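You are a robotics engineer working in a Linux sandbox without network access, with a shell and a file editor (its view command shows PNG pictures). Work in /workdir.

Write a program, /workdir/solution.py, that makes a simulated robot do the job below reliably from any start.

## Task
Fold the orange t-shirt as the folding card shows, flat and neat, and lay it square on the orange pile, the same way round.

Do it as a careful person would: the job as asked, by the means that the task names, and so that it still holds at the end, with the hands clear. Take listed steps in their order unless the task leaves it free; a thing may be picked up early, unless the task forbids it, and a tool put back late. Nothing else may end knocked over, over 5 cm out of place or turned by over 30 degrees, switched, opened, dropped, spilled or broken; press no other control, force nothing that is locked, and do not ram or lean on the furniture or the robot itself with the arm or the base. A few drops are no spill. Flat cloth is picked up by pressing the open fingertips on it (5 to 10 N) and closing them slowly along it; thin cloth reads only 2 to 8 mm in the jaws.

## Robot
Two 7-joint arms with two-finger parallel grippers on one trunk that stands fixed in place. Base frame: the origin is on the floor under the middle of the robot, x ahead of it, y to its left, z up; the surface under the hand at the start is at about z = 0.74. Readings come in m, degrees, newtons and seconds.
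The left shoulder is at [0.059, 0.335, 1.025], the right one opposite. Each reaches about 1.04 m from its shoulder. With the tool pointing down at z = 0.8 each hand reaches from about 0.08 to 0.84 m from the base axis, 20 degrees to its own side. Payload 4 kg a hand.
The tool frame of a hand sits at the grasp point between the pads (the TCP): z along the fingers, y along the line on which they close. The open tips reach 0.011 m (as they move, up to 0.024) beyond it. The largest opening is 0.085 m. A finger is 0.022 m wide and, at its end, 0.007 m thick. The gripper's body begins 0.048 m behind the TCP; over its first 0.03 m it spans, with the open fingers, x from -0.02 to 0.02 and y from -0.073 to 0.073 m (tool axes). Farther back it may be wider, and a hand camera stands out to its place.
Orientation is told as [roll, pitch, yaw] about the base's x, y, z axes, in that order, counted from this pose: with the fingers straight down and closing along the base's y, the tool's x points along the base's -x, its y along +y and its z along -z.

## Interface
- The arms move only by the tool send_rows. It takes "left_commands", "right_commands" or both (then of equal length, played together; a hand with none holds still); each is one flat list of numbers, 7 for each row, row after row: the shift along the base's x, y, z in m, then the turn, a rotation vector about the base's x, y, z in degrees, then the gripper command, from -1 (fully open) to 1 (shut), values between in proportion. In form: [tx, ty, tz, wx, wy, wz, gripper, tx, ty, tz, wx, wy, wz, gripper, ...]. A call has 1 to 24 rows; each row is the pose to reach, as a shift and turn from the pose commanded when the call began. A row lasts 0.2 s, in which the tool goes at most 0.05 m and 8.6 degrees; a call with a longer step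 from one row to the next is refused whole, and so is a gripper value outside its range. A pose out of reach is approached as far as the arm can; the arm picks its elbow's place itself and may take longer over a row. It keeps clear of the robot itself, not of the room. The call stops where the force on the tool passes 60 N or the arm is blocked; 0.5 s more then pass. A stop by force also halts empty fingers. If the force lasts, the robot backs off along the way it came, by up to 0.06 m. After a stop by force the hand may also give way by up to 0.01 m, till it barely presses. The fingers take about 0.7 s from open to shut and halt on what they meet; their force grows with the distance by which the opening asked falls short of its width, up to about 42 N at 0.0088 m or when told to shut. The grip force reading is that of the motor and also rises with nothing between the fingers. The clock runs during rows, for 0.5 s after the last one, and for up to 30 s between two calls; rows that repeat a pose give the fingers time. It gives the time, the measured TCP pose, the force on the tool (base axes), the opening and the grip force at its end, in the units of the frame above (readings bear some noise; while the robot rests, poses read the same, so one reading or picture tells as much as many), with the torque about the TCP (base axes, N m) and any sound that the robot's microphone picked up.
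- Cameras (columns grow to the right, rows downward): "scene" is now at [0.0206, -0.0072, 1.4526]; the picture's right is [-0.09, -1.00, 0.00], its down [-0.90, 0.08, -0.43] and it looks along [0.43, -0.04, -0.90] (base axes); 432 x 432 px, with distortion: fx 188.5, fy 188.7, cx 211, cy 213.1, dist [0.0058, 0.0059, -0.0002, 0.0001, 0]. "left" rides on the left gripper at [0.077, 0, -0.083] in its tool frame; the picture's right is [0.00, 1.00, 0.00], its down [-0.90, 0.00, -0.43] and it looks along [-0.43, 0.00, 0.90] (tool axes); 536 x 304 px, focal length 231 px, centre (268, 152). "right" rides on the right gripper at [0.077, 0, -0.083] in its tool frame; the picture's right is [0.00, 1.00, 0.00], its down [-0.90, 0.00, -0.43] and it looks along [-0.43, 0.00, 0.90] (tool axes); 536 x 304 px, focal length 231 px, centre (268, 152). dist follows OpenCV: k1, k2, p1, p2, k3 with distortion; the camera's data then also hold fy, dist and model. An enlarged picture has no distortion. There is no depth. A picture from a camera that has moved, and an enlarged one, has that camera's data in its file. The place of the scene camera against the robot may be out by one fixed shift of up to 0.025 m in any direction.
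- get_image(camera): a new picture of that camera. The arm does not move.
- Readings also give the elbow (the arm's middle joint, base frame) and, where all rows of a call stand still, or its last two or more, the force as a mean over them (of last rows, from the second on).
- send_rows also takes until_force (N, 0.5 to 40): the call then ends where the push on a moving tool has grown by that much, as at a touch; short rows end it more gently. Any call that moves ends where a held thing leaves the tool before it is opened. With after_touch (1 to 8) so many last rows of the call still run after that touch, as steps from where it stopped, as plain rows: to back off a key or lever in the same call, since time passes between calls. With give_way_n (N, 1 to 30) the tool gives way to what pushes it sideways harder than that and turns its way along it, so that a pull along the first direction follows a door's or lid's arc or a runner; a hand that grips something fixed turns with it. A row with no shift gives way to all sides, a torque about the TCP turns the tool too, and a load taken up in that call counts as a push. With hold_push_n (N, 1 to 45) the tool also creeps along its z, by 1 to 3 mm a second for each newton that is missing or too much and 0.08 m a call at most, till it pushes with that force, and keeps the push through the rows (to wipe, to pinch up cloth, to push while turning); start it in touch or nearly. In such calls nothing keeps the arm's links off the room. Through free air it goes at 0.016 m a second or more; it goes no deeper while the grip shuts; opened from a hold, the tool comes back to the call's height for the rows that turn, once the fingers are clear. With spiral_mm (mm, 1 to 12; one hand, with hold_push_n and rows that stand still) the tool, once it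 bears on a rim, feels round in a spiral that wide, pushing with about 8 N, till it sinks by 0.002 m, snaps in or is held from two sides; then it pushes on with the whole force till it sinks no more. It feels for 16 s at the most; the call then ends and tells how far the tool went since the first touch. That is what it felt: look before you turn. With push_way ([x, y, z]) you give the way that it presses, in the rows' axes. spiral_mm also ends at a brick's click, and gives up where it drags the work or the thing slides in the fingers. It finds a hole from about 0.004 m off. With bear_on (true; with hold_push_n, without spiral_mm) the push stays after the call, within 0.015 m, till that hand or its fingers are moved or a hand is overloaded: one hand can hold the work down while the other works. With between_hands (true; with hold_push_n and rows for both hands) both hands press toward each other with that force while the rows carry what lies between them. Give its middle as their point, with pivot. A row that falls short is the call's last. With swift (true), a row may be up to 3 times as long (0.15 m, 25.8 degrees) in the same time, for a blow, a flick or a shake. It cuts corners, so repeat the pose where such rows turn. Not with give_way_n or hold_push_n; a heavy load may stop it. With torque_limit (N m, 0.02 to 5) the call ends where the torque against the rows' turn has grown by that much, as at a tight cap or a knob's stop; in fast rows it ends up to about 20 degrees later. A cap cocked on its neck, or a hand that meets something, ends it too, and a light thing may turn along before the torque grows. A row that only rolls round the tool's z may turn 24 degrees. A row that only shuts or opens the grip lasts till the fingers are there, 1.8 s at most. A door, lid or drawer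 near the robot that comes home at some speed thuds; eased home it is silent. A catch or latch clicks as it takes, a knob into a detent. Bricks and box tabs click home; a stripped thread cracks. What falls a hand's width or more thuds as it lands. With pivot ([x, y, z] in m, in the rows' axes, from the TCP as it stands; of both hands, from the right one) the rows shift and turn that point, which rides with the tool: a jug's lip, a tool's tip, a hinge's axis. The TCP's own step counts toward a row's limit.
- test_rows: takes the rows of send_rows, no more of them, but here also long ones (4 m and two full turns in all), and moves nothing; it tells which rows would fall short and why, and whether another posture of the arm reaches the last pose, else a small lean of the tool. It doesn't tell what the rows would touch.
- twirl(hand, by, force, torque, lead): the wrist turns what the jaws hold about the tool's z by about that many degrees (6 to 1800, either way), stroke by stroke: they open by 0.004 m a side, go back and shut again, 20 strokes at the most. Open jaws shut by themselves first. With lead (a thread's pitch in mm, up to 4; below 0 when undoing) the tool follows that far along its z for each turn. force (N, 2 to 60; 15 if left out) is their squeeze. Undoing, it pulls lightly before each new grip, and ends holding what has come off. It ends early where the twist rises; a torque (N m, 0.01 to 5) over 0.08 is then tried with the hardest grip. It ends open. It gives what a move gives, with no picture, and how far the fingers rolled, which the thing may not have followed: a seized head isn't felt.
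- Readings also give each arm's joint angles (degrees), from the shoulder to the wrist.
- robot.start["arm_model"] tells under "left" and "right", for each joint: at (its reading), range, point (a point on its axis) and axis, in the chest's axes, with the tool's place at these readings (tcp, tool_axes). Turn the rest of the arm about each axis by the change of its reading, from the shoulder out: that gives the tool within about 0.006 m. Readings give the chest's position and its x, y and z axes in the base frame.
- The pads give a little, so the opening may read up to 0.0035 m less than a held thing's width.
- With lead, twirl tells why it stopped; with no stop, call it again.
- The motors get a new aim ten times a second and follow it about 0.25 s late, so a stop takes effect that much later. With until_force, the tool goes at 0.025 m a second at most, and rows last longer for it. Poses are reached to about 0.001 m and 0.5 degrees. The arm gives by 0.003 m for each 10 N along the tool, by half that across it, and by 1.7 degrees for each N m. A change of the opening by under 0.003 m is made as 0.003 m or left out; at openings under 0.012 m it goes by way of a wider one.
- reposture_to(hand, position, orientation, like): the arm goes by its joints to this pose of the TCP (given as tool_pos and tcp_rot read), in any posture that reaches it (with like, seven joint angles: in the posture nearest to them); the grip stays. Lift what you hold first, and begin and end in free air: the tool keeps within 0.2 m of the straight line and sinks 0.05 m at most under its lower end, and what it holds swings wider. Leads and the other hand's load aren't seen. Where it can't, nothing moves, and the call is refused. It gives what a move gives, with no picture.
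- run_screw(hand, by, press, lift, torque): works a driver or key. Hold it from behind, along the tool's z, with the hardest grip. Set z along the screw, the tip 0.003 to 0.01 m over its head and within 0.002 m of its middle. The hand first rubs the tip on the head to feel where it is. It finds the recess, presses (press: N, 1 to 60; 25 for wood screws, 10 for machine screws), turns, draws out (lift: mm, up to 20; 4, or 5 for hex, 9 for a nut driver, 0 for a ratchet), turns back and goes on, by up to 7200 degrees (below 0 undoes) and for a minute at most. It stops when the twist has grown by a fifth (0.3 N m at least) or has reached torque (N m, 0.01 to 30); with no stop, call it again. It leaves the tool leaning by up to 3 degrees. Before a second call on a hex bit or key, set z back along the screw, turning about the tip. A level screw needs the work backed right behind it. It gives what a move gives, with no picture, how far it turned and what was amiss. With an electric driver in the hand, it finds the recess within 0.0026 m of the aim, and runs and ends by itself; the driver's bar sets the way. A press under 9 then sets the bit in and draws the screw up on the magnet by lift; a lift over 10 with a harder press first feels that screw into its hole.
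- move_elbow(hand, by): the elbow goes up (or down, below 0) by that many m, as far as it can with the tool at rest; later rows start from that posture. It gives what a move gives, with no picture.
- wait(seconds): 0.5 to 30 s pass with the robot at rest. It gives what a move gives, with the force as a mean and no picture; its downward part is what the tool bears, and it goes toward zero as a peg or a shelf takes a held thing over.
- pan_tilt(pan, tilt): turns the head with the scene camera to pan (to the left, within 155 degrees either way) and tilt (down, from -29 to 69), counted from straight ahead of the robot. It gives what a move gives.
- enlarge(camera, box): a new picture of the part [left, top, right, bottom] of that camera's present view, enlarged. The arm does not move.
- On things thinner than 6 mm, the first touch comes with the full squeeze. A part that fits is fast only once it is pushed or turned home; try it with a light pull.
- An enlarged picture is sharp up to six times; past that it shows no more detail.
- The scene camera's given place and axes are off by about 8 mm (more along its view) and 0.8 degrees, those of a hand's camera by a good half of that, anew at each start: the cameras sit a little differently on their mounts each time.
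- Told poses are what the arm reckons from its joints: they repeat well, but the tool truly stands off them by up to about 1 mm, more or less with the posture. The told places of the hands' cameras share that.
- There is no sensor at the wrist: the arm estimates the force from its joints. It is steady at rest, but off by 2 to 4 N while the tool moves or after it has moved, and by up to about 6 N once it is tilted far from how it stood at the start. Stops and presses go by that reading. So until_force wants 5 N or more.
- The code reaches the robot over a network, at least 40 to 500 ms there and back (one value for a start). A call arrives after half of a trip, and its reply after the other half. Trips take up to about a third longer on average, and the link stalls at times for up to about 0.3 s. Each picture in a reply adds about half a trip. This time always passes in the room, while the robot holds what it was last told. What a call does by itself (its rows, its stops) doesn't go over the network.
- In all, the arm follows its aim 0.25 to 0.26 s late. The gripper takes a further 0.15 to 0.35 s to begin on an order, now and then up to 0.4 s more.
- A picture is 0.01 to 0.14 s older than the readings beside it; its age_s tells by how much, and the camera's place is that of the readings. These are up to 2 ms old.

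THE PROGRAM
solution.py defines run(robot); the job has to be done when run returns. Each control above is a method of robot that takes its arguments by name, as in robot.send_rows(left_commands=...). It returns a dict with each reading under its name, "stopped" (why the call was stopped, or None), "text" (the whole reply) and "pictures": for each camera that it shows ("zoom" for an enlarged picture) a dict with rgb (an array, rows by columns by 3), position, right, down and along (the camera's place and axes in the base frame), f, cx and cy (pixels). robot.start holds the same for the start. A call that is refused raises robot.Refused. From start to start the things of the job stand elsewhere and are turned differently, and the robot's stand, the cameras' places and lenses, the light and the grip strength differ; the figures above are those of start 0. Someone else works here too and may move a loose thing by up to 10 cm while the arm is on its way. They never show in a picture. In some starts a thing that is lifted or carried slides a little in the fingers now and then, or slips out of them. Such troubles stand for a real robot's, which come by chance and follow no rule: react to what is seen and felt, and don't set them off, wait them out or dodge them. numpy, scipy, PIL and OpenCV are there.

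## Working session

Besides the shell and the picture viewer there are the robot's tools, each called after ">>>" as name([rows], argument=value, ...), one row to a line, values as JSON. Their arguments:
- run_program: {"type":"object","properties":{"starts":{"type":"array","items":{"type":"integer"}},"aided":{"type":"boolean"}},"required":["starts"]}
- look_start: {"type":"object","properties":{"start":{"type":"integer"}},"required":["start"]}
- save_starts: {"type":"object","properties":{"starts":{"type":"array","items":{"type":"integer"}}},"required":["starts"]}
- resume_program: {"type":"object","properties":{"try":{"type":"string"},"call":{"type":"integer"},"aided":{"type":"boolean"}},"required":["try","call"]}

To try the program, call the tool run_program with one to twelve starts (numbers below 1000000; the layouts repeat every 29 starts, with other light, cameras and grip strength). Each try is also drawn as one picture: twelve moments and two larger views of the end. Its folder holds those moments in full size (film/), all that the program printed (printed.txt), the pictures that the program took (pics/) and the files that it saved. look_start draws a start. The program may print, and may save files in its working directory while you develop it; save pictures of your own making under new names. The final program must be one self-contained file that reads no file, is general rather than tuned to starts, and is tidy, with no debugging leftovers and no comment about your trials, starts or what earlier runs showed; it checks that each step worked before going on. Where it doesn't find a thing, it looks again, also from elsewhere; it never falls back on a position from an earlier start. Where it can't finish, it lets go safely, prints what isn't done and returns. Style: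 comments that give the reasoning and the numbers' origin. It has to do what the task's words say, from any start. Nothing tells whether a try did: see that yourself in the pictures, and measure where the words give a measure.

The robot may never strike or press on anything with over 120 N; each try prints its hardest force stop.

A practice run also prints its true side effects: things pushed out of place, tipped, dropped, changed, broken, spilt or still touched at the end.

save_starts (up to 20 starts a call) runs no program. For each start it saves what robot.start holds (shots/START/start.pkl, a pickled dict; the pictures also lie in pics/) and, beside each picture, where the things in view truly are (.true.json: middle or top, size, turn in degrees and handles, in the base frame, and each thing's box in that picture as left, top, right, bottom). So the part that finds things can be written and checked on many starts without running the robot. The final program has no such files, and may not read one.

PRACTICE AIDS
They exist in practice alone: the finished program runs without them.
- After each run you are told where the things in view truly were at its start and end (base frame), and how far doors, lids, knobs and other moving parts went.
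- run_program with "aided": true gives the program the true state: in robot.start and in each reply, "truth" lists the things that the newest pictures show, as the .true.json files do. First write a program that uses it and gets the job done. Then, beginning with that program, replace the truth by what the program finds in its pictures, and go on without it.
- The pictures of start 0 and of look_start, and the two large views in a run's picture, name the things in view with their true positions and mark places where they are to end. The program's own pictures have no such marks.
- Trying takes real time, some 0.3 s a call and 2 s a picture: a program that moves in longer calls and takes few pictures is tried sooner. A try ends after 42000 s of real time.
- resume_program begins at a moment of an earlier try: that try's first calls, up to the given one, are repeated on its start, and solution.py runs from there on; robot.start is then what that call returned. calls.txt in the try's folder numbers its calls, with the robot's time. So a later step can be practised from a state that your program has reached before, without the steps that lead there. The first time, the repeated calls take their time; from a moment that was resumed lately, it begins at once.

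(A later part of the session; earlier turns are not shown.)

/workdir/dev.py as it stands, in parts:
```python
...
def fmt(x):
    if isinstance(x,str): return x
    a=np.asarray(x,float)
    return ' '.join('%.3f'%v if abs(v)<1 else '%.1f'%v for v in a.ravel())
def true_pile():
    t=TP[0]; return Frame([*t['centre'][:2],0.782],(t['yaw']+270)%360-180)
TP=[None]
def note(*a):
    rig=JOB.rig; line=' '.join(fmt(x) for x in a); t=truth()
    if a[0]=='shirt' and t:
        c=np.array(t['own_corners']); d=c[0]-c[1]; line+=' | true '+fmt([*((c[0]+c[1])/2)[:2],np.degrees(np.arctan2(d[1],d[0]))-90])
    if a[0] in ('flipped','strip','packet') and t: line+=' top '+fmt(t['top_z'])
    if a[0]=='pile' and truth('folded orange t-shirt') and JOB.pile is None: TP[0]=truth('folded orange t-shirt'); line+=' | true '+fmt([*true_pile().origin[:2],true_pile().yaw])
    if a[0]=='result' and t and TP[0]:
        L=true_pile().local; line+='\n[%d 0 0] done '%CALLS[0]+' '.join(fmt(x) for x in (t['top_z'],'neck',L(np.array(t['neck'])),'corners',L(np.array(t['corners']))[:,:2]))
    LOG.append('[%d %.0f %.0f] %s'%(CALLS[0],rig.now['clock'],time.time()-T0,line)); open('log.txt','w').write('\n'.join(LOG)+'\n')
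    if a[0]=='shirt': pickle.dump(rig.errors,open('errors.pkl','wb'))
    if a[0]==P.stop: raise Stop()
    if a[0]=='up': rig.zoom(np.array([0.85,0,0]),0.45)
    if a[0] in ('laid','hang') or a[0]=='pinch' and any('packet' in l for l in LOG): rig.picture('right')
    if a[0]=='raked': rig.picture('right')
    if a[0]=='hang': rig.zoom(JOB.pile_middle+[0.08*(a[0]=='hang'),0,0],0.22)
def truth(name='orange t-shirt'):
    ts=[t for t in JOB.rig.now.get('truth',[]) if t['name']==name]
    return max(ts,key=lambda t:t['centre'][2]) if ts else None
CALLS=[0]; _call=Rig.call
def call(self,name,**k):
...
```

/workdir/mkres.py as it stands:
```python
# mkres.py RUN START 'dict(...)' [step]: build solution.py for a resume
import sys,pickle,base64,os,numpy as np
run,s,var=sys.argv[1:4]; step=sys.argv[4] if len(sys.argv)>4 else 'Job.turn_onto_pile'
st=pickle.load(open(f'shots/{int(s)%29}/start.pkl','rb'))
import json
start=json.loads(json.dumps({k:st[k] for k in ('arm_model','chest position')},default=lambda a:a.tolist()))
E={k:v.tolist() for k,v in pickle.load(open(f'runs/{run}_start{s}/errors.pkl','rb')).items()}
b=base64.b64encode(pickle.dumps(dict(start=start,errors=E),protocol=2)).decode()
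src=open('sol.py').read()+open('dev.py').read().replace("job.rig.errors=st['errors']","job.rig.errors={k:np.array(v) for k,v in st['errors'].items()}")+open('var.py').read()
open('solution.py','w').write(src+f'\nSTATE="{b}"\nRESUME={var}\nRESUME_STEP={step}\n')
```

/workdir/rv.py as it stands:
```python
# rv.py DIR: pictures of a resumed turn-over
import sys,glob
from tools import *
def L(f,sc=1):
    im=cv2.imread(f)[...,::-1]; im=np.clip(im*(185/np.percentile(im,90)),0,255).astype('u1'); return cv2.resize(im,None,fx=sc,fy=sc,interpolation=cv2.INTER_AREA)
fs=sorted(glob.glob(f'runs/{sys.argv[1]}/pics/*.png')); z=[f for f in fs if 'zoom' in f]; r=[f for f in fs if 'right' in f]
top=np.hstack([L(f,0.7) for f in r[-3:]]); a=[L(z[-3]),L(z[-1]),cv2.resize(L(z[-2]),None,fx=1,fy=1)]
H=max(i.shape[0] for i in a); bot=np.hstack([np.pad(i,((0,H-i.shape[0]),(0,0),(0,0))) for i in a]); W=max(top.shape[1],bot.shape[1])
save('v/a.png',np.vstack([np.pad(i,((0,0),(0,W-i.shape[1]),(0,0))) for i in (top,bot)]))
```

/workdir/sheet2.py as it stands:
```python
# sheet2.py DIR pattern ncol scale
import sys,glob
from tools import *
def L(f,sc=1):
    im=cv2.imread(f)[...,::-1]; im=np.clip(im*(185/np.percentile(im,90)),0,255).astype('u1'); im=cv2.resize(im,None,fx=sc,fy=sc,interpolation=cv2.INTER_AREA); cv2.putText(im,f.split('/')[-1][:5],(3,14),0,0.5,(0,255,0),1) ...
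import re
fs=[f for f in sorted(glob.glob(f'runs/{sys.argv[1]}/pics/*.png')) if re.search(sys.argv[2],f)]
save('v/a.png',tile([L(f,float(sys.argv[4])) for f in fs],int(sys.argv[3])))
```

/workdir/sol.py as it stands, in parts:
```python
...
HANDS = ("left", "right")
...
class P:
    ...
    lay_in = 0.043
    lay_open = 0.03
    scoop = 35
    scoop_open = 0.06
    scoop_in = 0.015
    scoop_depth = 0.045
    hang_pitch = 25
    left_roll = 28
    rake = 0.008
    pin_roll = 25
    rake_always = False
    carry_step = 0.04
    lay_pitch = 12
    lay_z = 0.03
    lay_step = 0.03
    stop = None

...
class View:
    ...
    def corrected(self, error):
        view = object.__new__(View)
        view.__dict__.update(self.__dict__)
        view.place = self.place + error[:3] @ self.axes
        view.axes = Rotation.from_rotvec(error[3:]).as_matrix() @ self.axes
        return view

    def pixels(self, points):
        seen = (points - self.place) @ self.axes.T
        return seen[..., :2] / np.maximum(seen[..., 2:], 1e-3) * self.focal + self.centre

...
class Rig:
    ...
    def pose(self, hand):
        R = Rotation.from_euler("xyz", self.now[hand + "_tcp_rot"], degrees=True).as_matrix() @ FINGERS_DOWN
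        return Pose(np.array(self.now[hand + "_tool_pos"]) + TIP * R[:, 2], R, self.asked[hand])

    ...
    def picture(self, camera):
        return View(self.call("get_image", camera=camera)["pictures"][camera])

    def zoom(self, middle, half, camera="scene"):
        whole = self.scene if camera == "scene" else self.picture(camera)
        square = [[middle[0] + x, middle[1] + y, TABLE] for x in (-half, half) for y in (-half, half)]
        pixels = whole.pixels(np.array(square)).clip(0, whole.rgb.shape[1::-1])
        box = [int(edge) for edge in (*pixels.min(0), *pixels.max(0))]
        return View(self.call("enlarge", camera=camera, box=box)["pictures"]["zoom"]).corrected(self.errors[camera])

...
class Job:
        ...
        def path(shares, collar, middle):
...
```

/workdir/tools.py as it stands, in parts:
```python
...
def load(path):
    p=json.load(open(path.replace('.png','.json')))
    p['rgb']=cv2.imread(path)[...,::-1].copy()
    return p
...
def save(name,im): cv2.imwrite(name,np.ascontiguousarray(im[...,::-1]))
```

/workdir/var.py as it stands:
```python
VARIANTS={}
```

View /workdir/v/a.png

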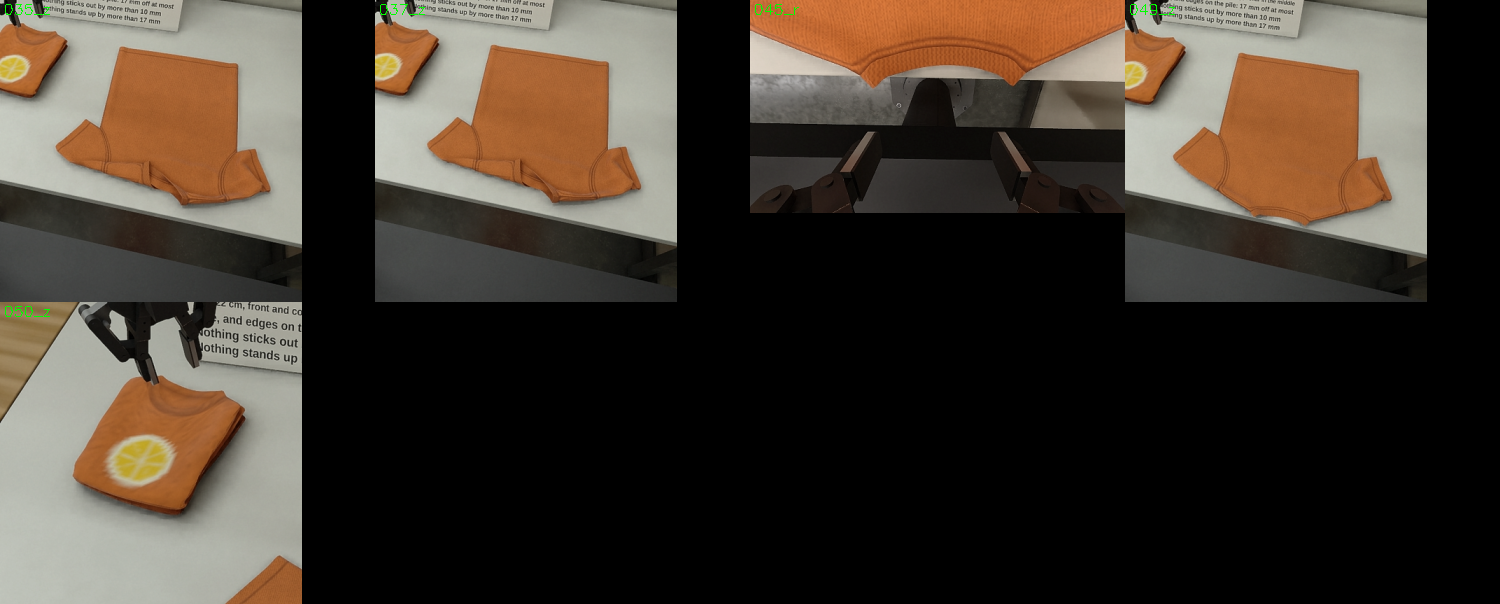

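```bash
cd /workdir && for s in 87 89 91 92 97 99 100 103 107 113 115; do echo $s $(grep -E "pinch" runs/017_start$s/log.txt | tail -1| cut -d']' -f2) $(grep -E "lifted|laid" runs/017_start$s/log.txt | cut -d']' -f2) $(grep -E "strip" runs/017_start$s/log.txt | sed 's/.*collar/collar/;s/top.*//') $(grep done runs/017_start$s/log.txt | cut -d' ' -f6-8) $(grep packet runs/017_start$s/log.txt | cut -d' ' -f5-8); done; grep -n "strip\|packet\|hem " runs/017_start97/log.txt | cut -c1-60; sed -n 58,72p runs/017_start97/calls.txt
```

```text
87 pinch 8.0 7.6 lifted 7.6 7.2 laid 7.6 7.2 collar -0.005 neck 0.102 0.004 0.175 0.219 0.107 0.103
89 pinch 8.4 7.5 lifted 7.5 7.2 laid 7.5 7.2 collar -0.010 neck 0.091 0.020 0.175 0.223 0.108 0.111
91 pinch 7.1 7.7 lifted 7.1 7.1 laid 7.1 7.1 collar -0.003 neck 0.099 -0.001 0.170 0.222 0.106 0.105
92 pinch 8.8 7.9 lifted 7.9 7.7 laid 7.9 7.7 collar 0.001 neck 0.086 0.022 0.176 0.224 0.107 0.108
97 pinch 8.1 6.7 lifted 7.8 6.3 laid 7.8 6.3 collar -0.008 neck 0.093 0.045 0.167 0.225 0.105 0.110
99 pinch 7.9 7.2 lifted 7.6 7.2 laid 7.6 6.8 collar -0.004 neck 0.099 0.013 0.175 0.221 0.106 0.104
100 pinch 7.6 7.2 lifted 7.6 6.8 laid 7.2 6.8 collar -0.001 neck 0.092 0.007 0.175 0.224 0.108 0.111
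103 pinch 8.0 8.0 lifted 7.6 7.6 laid 7.6 7.2 collar -0.002 neck 0.098 0.004 0.169 0.223 0.107 0.107
107 pinch 8.3 7.6 lifted 7.9 7.2 laid 7.9 7.2 collar -0.008 neck 0.099 0.008 0.171 0.224 0.108 0.108
113 pinch 7.6 8.0 lifted 7.6 7.6 laid 7.6 7.6 collar -0.004 neck 0.083 -0.002 0.168 0.224 0.104 0.106
115 pinch 7.7 7.7 lifted 7.7 7.7 laid 7.3 7.7 collar -0.003 neck 0.110 0.007 0.174 0.223 0.105 0.106
7:[28 47 601] side 0.679 0.003 180.8 at 0.021 -0.160 0.338 -
10:[41 74 1073] side 0.684 0.017 181.9 at 0.022 0.167 0.335 
13:[52 98 1634] strip 0.162 0.166 0.167 0.165 0.159 0.217 0.
16:[59 116 2193] hem 3.0 3.0
18:[71 130 2501] packet 0.167 0.225 0.105 0.110 183.9 top 0.
58 112.4 s enlarge
59 115.7 s send_rows
60 116.9 s send_rows
61 117.9 s send_rows
62 121.2 s send_rows
63 122.7 s reposture_to
64 124.6 s reposture_to
65 124.7 s enlarge
66 126.7 s send_rows
67 126.8 s get_image
68 127.0 s enlarge
69 130.0 s send_rows
70 130.2 s enlarge
71 130.4 s enlarge
72 135.4 s send_rows
```

```bash
cd /workdir && sed -i 's/    rake = 0.008/    rake = 0.016/' sol.py && python3 - <<'E'
d=open('dev.py').read()
d=d.replace("    if a[0]=='raked'","    if a[0]=='slid' and LOOK: rig.picture('right'); rig.picture('left'); rig.zoom(JOB.middle,0.17)\n    if a[0]=='pinch' and LOOK: rig.picture('left'); rig.zoom(JOB.middle,0.17)\n    if a[0]=='raked'")
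d=d.replace("TP=[None]","TP=[None]; LOOK=False")
open('dev.py','w').write(d)
E
python3 mkres.py 017 97 'dict(LOOK=True)'
```

```text
(no output)
```

>>> resume_program(try="017_start97", call=65, aided=true)

```text
start 97: the program ran to its end; ended at 180 s after 35 calls; force stops 0; side effects: none; picture: runs/021_start97/film.png
truly, at the start (base frame, m): orange t-shirt middle [0.477, -0.113, 0.742], its own corners (two of the hem, then the upper outer ends) [[0.232, 0.032, 0.742], [0.261, -0.3, 0.742], [0.614, -0.354, 0.743], [0.568, 0.148, 0.743]], the middle of its top edge [0.679, -0.095, 0.742], 100% lying open; folded orange t-shirt middle [0.469, 0.413, 0.771], turned -81.0 degrees; folding card middle [0.783, 0.125, 0.873], turned -91.0 degrees; folded orange t-shirt middle [0.48, 0.425, 0.75], turned -83.0 degrees
truly, at the end (base frame, m): orange t-shirt middle [0.45, 0.418, 0.795], its own corners (two of the hem, then the upper outer ends) [[0.535, 0.459, 0.79], [0.539, 0.388, 0.792], [0.484, 0.44, 0.79], [0.487, 0.392, 0.793]], the middle of its top edge [0.555, 0.462, 0.783], 26% lying open; folded orange t-shirt middle [0.466, 0.413, 0.771], turned -80.0 degrees; folded orange t-shirt middle [0.477, 0.425, 0.75], turned -83.0 degrees; folding card middle [0.794, 0.127, 0.873], turned -89.0 degrees
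[10 137 1527] slid -0.600 0.600 -0.300 3.4 -0.700 1.8
[14 148 1873] pinch 8.1 6.7
[21 156 2147] hang 30.3
[24 160 2307] laid 7.0 6.3
[33 177 2447] result -0.121 -0.087 0.109 0.110 print -0.043 0.018 4.4
[33 0 0] done 0.818 neck 0.093 0.035 0.001 corners -0.112 0.079 -0.115 -0.073 0.088 -0.060 0.077 0.113
```

```bash
cd /workdir; ls runs/021_start97/pics | grep png | tr '\n' ' '; python3 sheet2.py 021_start97 '/(09[4-9]|10[0-9])' 4 0.75
```

```text
083_zoom.png 084_scene.png 086_left.png 087_zoom.png 089_zoom.png 090_zoom.png 093_zoom.png 095_right.png 096_left.png 097_zoom.png 100_right.png 101_left.png 102_zoom.png 105_zoom.png 108_right.png 109_zoom.png 111_right.png 120_left.png 121_zoom.png 123_zoom.png 
```

View /workdir/v/a.png

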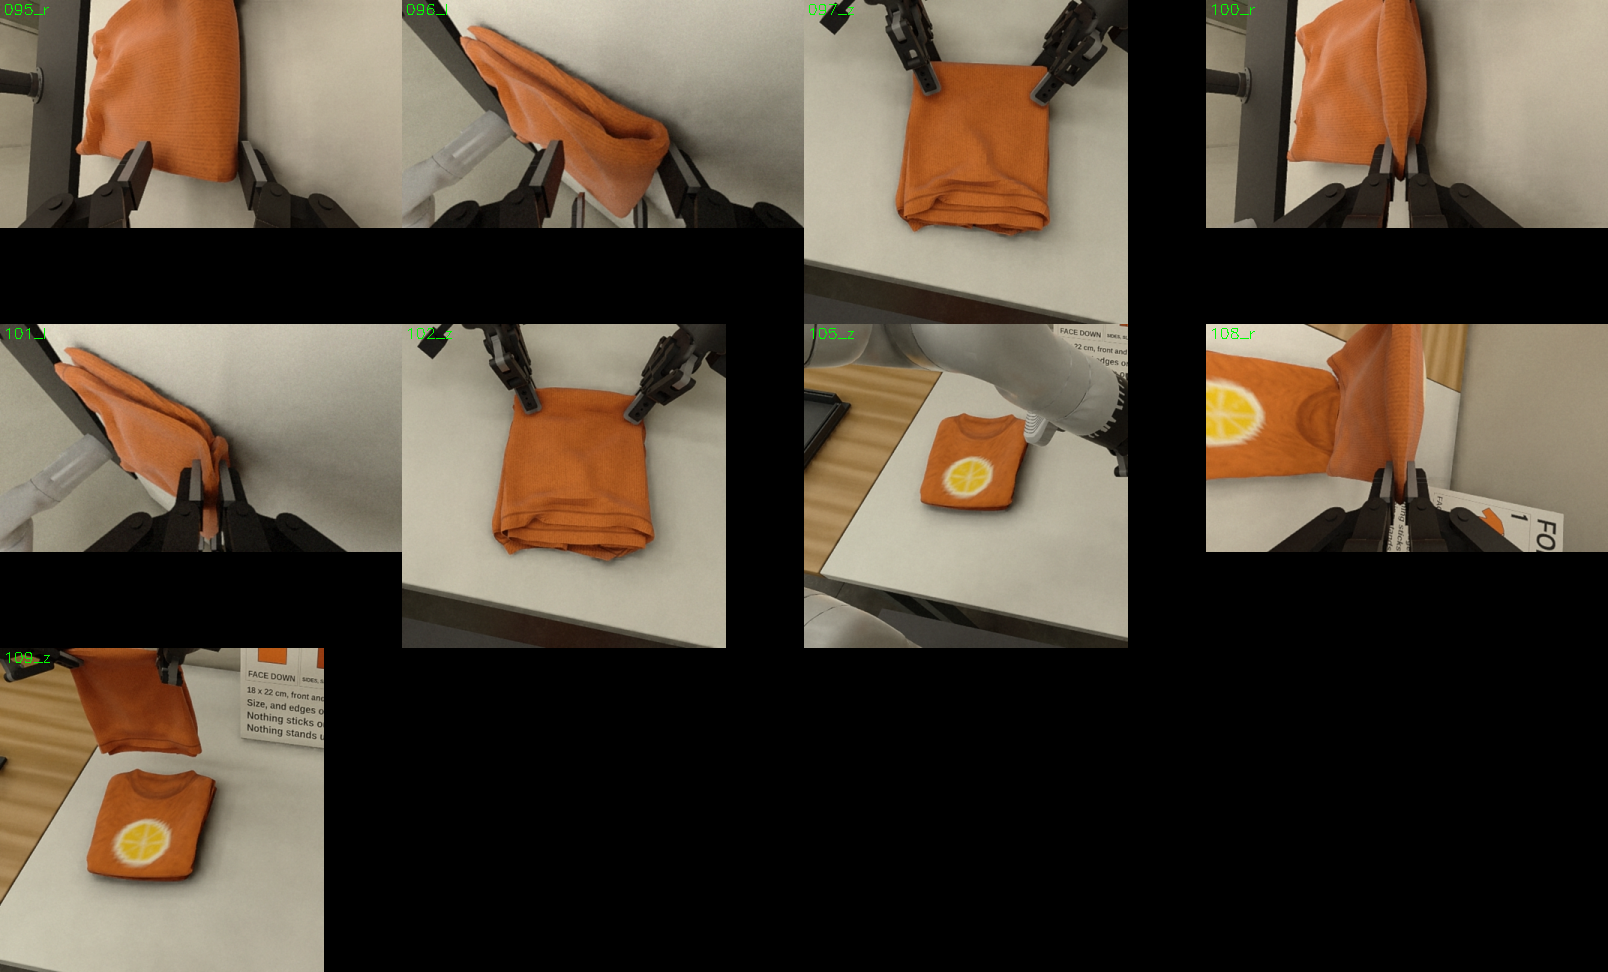

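```bash
cd /workdir && ls runs | tail -3 && python3 mkres.py 017 97 'dict(packet_lat=0.05)'
```

```text
019_start104
020_start104
021_start97
```

>>> resume_program(try="017_start97", call=65, aided=true)

```text
start 97: the program ran to its end; ended at 180 s after 30 calls; force stops 0; side effects: none; picture: runs/022_start97/film.png
truly, at the start (base frame, m): orange t-shirt middle [0.477, -0.113, 0.742], its own corners (two of the hem, then the upper outer ends) [[0.232, 0.032, 0.742], [0.261, -0.3, 0.742], [0.614, -0.354, 0.743], [0.568, 0.148, 0.743]], the middle of its top edge [0.679, -0.095, 0.742], 100% lying open; folded orange t-shirt middle [0.469, 0.413, 0.771], turned -81.0 degrees; folding card middle [0.783, 0.125, 0.873], turned -91.0 degrees; folded orange t-shirt middle [0.48, 0.425, 0.75], turned -83.0 degrees
truly, at the end (base frame, m): orange t-shirt middle [0.456, 0.417, 0.795], its own corners (two of the hem, then the upper outer ends) [[0.539, 0.45, 0.795], [0.549, 0.401, 0.791], [0.486, 0.444, 0.79], [0.484, 0.391, 0.794]], the middle of its top edge [0.562, 0.452, 0.783], 25% lying open; folded orange t-shirt middle [0.469, 0.413, 0.771], turned -81.0 degrees; folded orange t-shirt middle [0.48, 0.425, 0.75], turned -83.0 degrees; folding card middle [0.794, 0.127, 0.873], turned -89.0 degrees
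[10 138 41] slid 1.2 -0.800 2.6 3.7 -1.4 4.3
[11 149 339] pinch 7.8 6.7
[16 157 578] hang 30.4
[19 161 680] laid 7.0 6.7
[28 176 779] result -0.115 -0.088 0.114 0.102 print -0.037 0.010 3.4
[28 0 0] done 0.821 neck 0.098 0.024 0.001 corners -0.108 0.080 -0.109 -0.074 0.099 -0.067 0.088 0.103
```

```bash
cd /workdir; python3 rv.py $(ls runs | tail -1)
```

```text
(no output)
```

View /workdir/v/a.png

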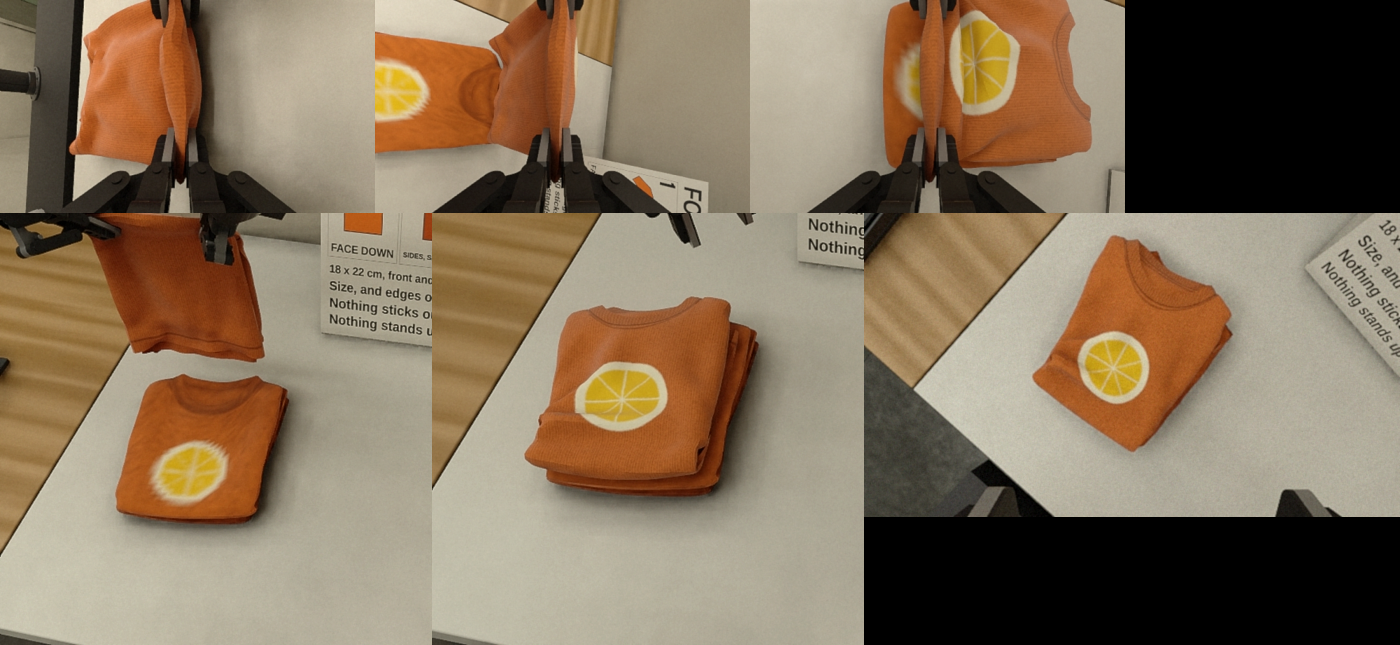

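```bash
cd /workdir && python3 - <<'E'
d=open('dev.py').read()
old="    if a[0]=='hang': rig.zoom(JOB.pile_middle+[0.08*(a[0]=='hang'),0,0],0.22)\n"
assert old in d
d=d.replace(old,"""    if a[0]=='hang': rig.zoom(JOB.pile_middle+[0.08*(a[0]=='hang'),0,0],0.22)
    if a[0] in ('hang','laid') and truth() and TP[0]:
        t=truth(); L=true_pile().local
        LOG.append('[%d 0 0] t%s neck %s hem %s hands %s'%(CALLS[0],a[0],fmt(L(np.array(t['neck']))),fmt(L(np.array(t['own_corners'][:2]))),fmt([L(rig.pose(h).tip) for h in HANDS])))
""")
open('dev.py','w').write(d)
E
python3 mkres.py 017 97 'dict(packet_lat=0.055,lay_z=0.045,lay_in=0.056)'
```

```text
(no output)
```

>>> resume_program(try="017_start97", call=65, aided=true)

```text
start 97: the program ran to its end; ended at 179 s after 30 calls; force stops 0; side effects: none; picture: runs/023_start97/film.png
truly, at the start (base frame, m): orange t-shirt middle [0.477, -0.113, 0.742], its own corners (two of the hem, then the upper outer ends) [[0.232, 0.032, 0.742], [0.261, -0.3, 0.742], [0.614, -0.354, 0.743], [0.568, 0.148, 0.743]], the middle of its top edge [0.679, -0.095, 0.742], 100% lying open; folded orange t-shirt middle [0.469, 0.413, 0.771], turned -81.0 degrees; folding card middle [0.783, 0.125, 0.873], turned -91.0 degrees; folded orange t-shirt middle [0.48, 0.425, 0.75], turned -83.0 degrees
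truly, at the end (base frame, m): orange t-shirt middle [0.462, 0.417, 0.796], its own corners (two of the hem, then the upper outer ends) [[0.546, 0.458, 0.789], [0.552, 0.393, 0.786], [0.495, 0.441, 0.79], [0.495, 0.393, 0.794]], the middle of its top edge [0.576, 0.453, 0.782], 26% lying open; folded orange t-shirt middle [0.469, 0.413, 0.771], turned -81.0 degrees; folded orange t-shirt middle [0.48, 0.425, 0.75], turned -83.0 degrees; folding card middle [0.794, 0.127, 0.873], turned -89.0 degrees
[10 137 48] slid 2.0 0.700 1.6 3.7 -1.9 3.4
[11 149 427] pinch 7.0 6.7
[16 157 715] hang 30.0
[18 0 0] thang neck 0.131 0.016 0.031 hem 0.109 0.026 0.041 0.111 -0.033 0.044 hands 0.111 0.057 0.214 0.113 -0.054 0.216
[19 160 815] laid 7.0 6.7
[20 0 0] tlaid neck 0.111 0.023 0.000 hem 0.083 0.032 0.007 0.079 -0.033 0.004 hands -0.056 0.057 0.045 -0.056 -0.053 0.046
[28 175 927] result -0.111 -0.088 0.118 0.100 print -0.025 0.012 3.1
[28 0 0] done 0.818 neck 0.112 0.023 0.000 corners -0.100 0.085 -0.105 -0.073 0.106 -0.067 0.098 0.102
```

```bash
cd /workdir; python3 rv.py $(ls runs | tail -1)
```

```text
(no output)
```

View /workdir/v/a.png

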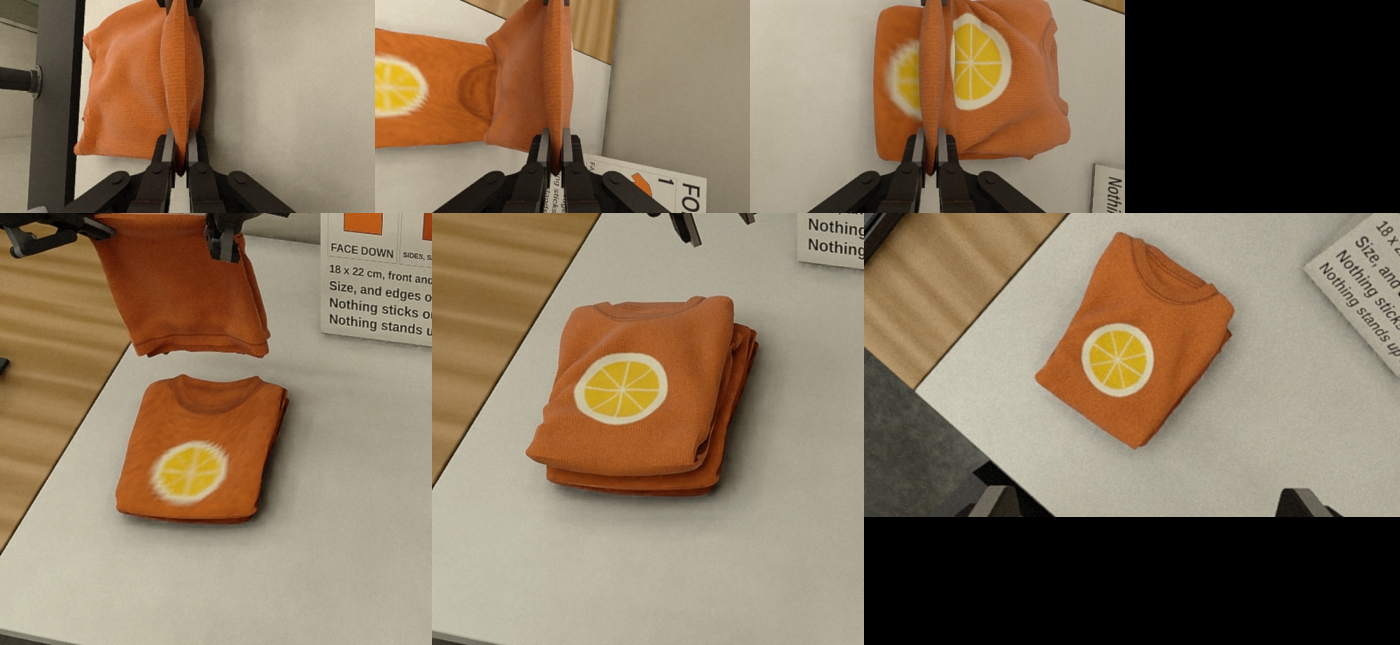

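```bash
cd /workdir && python3 - <<'E'
from tools import *
import glob,sol
for s in (97,99):
    calls=[l.split() for l in open(f'runs/017_start{s}/calls.txt') if l[:1].isdigit()]
    took=[(int(c[0]),c[1]) for c in calls if c[3] in ('get_image','enlarge')]
    fs=sorted(f for f in glob.glob(f'runs/017_start{s}/pics/*.png') if '/000_' not in f)
    T=json.load(open(f'shots/{s%29}/pics/000_scene.true.json'))['things']; c=[t for t in T if t['name']=='folding card'][0]
    if s==97: print({k:c[k] for k in c if k!='box'})
    ref=None
    for t,f in list(zip(took[::-1],fs[::-1]))[::-1]:
        if 'zoom' not in f: continue
        v=sol.View(load(f))
        if v.place[2]<1.4: continue
        x,y=np.meshgrid(c['centre'][0]+np.arange(-0.06,0.03,0.001),c['centre'][1]+np.arange(-0.16,0.0,0.001),indexing='ij')
        px=v.pixels(np.stack([x,y,x*0+0.74],-1)).astype('f4'); ok=((px>0)&(px<431)).all(-1).mean()
        if ok<0.9: continue
        g=cv2.remap(v.rgb[...,2],px,None,cv2.INTER_LINEAR).astype('f4')
        if ref is None: ref=g
        d,r=cv2.phaseCorrelate(ref,g); print(s,t,f[-12:],np.round(d,1),round(r,2))
E
grep -hE "side|strip|packet|flipped|raked" runs/017_start99/log.txt | cut -c1-40
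```

```text
{'name': 'folding card', 'centre': [0.783, 0.125, 0.873], 'size': [0.42, 0.173, 0.265], 'yaw': -91.0, 'tilt': 0, 'foot_top_z': [0.74, 1.005]}
97 (4, '3.2') 004_zoom.png [0. 0.] 1.0
97 (9, '20.4') 011_zoom.png [ 0. -0.] 0.98
97 (13, '21.4') 015_zoom.png [0. 0.] 0.98
97 (15, '23.8') 017_zoom.png [ 0.1 -0.1] 0.52
97 (20, '33.1') 024_zoom.png [ 0.2 -0. ] 0.14
97 (27, '47.4') 033_zoom.png [0.1 0.1] 1.2
97 (28, '47.7') 034_zoom.png [ 0.1 -0.1] 1.1
97 (30, '51.3') 037_zoom.png [0.3 0. ] 0.66
97 (39, '74.2') 049_zoom.png [-0.1 -0.1] 1.13
97 (40, '74.4') 050_zoom.png [0.2 0.2] 1.16
97 (41, '74.6') 051_zoom.png [0.2 0.2] 1.16
97 (43, '78.1') 054_zoom.png [ 0.  -0.2] 0.29
97 (51, '97.7') 064_zoom.png [-0.1 -0.2] 1.07
97 (52, '98.0') 065_zoom.png [-0.  -0.1] 1.18
97 (54, '100.7') 068_zoom.png [-0.  -0.3] 0.72
99 (4, '2.9') 004_zoom.png [0. 0.] 1.0
99 (9, '24.5') 011_zoom.png [-0. -0.] 0.85
99 (13, '25.3') 015_zoom.png [-0.1  0. ] 0.86
99 (15, '28.2') 017_zoom.png [-0.1  0. ] 0.53
99 (20, '42.0') 025_zoom.png [0.2 0.3] 0.7
99 (27, '55.3') 034_zoom.png [-0.1  0. ] 0.95
99 (34, '71.7') 044_zoom.png [0.2 0.3] 0.98
99 (35, '71.9') 045_zoom.png [ 0.  -0.2] 0.99
99 (37, '76.0') 047_zoom.png [-0.3 -0.7] 0.17
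99 (46, '97.0') 060_zoom.png [0. 0.] 1.0
99 (47, '97.2') 061_zoom.png [0.  0.4] 0.98
99 (48, '97.4') 062_zoom.png [0.  0.4] 0.98
99 (50, '100.8') 065_zoom.png [-11.1  -3.2] -0.02
99 (58, '125.0') 075_zoom.png [-0. -0.] 0.96
[27 55 807] flipped 0.672 0.008 180.3 fi
[32 67 924] raked
[34 72 954] flipped 0.679 0.013 183.1 fi
[35 72 956] side 0.681 0.015 183.5 at 0.
[48 97 1449] side 0.685 0.017 180.2 at 0
[59 125 2035] strip 0.166 0.176 0.176 0.
[78 157 3510] packet 0.175 0.221 0.106 0
```

```bash
cd /workdir && python3 - <<'E'
from tools import *
import glob,sol
rows=[]
for s in (97,99):
    calls=[l.split() for l in open(f'runs/017_start{s}/calls.txt') if l[:1].isdigit()]
    ims=[]
    for f in sorted(glob.glob(f'runs/017_start{s}/film/*.png'))[-6:]:
        im=cv2.imread(f)[...,::-1][60:230,200:430].copy(); cv2.putText(im,f.split('_')[-1][:-4],(3,14),0,0.5,(0,255,0),1); ims.append(im)
    rows.append(np.hstack(ims))
    a=[cv2.imread(f,0)[60:230,200:430].astype('f4') for f in sorted(glob.glob(f'runs/017_start{s}/film/*.png'))]
    for f,g in zip(sorted(glob.glob(f'runs/017_start{s}/film/*.png')),a):
        r=cv2.matchTemplate(cv2.resize(g,None,fx=4,fy=4),cv2.resize(a[-1][25:75,60:110],None,fx=4,fy=4),cv2.TM_CCOEFF_NORMED); print(s,f[-11:],cv2.minMaxLoc(r)[3],round(r.max(),2))
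save('v/a.png',np.vstack(rows))
E
grep -hE "strip|hem |packet|slid|hang" runs/017_start97/log.txt runs/017_start99/log.txt | cut -c1-24
```

```text
97 m/00_0s.png (553, 381) 0.73
97 /01_15s.png (243, 100) 0.87
97 /02_26s.png (223, 337) 0.68
97 /03_44s.png (240, 101) 0.97
97 /04_60s.png (53, 0) 0.72
97 /05_72s.png (241, 101) 0.98
97 /06_87s.png (686, 269) 0.59
97 07_101s.png (225, 356) 0.69
97 08_116s.png (707, 104) 0.7
97 09_138s.png (681, 351) 0.72
97 10_157s.png (0, 64) 0.65
97 11_179s.png (240, 100) 1.0
99 m/00_0s.png (426, 29) 0.66
99 /01_14s.png (242, 101) 0.9
99 /02_37s.png (208, 0) 0.62
99 /03_48s.png (558, 74) 0.65
99 /04_64s.png (687, 480) 0.67
99 /05_78s.png (34, 5) 0.67
99 /06_95s.png (240, 102) 0.99
99 07_113s.png (558, 77) 0.6
99 08_136s.png (582, 98) 0.57
99 09_152s.png (241, 100) 0.98
99 10_182s.png (60, 260) 0.69
99 11_199s.png (240, 100) 1.0
[28 47 601] side 0.679 0
[41 74 1073] side 0.684 
[52 98 1634] strip 0.162
[59 116 2193] hem 3.0 3.
[71 130 2501] packet 0.1
[74 138 2626] slid 0.500
[80 157 4442] hang 29.7
[35 72 956] side 0.681 0
[48 97 1449] side 0.685 
[59 125 2035] strip 0.16
[66 142 3200] hem 3.2 3.
[78 157 3510] packet 0.1
[81 164 3618] slid 3.4 -
[87 179 4718] hang 29.9
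```

View /workdir/v/a.png

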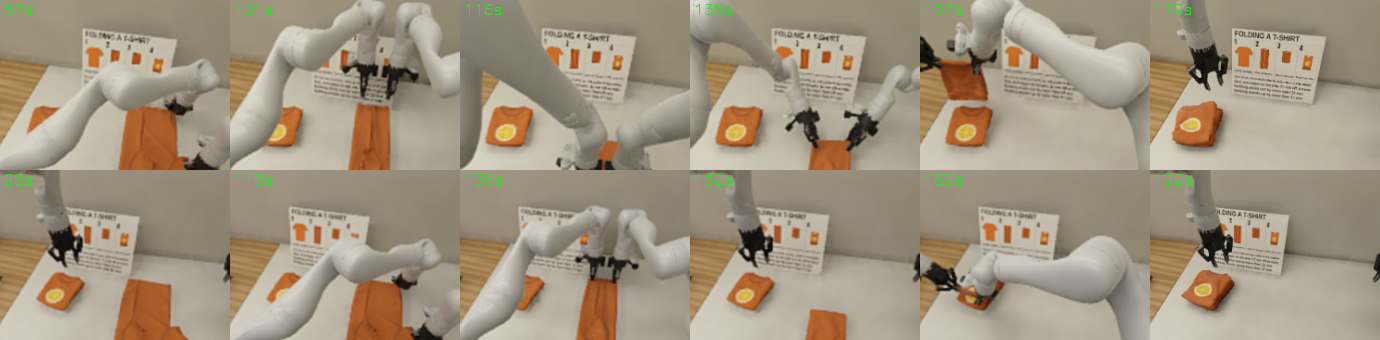

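```bash
cd /workdir && python3 - <<'E'
from tools import *
import glob,sol,pickle,os
seen={}
for d in sorted(glob.glob('runs/01[2347]_*')):
    s=int(d.split('start')[1]); n=s%29
    if not os.path.exists(d+'/errors.pkl'): continue
    T=json.load(open(f'shots/{n}/pics/000_scene.true.json'))['things']; c=[t for t in T if t['name']=='folding card']; sh=[t for t in T if t['name']=='orange t-shirt'][0]
    x0=np.mean(sh['own_corners'][:2],0)[0]
    E=pickle.load(open(d+'/errors.pkl','rb')); v=sol.View(load(sorted(glob.glob(d+'/pics/*zoom.png'))[0])).corrected(E['scene'])
    x=np.arange(x0-0.12,x0,0.001); e=[]
    for y in (-0.06,0.0,0.06):
        px=v.pixels(np.stack([x,x*0+y,x*0+0.74],-1)).astype('f4'); g=cv2.remap(v.rgb[...,0],px[None],None,cv2.INTER_LINEAR)[0].astype(float)
        ins=(px[:,1]<431); e.append(x[np.argmax(np.where(ins[2:]&ins[:-2],g[2:]-g[:-2],0))+1]-x0)
    c=c[0] if c else None
    foot=c['centre'][0]-0.0865+ (c['centre'][1])*np.tan(np.radians(c['yaw']+90))-x0 if c else np.nan
    seen[n]=(x0,np.median(e),foot,c['centre'][1]-0.21 if c else 0)
for n in sorted(seen): print(n,'x0 %.3f edge %.3f foot %.3f right end y %.2f'%seen[n])
E
```

```text
0 x0 0.290 edge -0.048 foot 0.479 right end y -0.01
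1 x0 0.230 edge -0.035 foot 0.476 right end y -0.17
2 x0 0.231 edge -0.037 foot 0.473 right end y -0.06
3 x0 0.219 edge -0.022 foot 0.502 right end y 0.02
4 x0 0.229 edge -0.033 foot 0.459 right end y 0.02
5 x0 0.245 edge -0.047 foot 0.480 right end y 0.01
6 x0 0.208 edge -0.011 foot 0.514 right end y -0.02
7 x0 0.284 edge -0.045 foot 0.474 right end y -0.02
8 x0 0.292 edge -0.055 foot nan right end y 0.00
9 x0 0.288 edge -0.049 foot 0.486 right end y 0.08
10 x0 0.246 edge -0.047 foot 0.448 right end y -0.08
12 x0 0.241 edge -0.043 foot 0.441 right end y 0.07
13 x0 0.317 edge -0.030 foot nan right end y 0.00
16 x0 0.276 edge -0.037 foot 0.475 right end y 0.02
17 x0 0.266 edge -0.021 foot 0.509 right end y 0.00
18 x0 0.247 edge -0.052 foot 0.446 right end y 0.05
20 x0 0.221 edge -0.024 foot 0.486 right end y -0.02
21 x0 0.282 edge -0.040 foot 0.488 right end y 0.04
22 x0 0.313 edge -0.026 foot nan right end y 0.00
25 x0 0.279 edge -0.039 foot 0.461 right end y 0.10
26 x0 0.241 edge -0.043 foot 0.459 right end y -0.08
27 x0 0.282 edge -0.036 foot 0.467 right end y 0.00
28 x0 0.272 edge -0.031 foot 0.475 right end y 0.02
```

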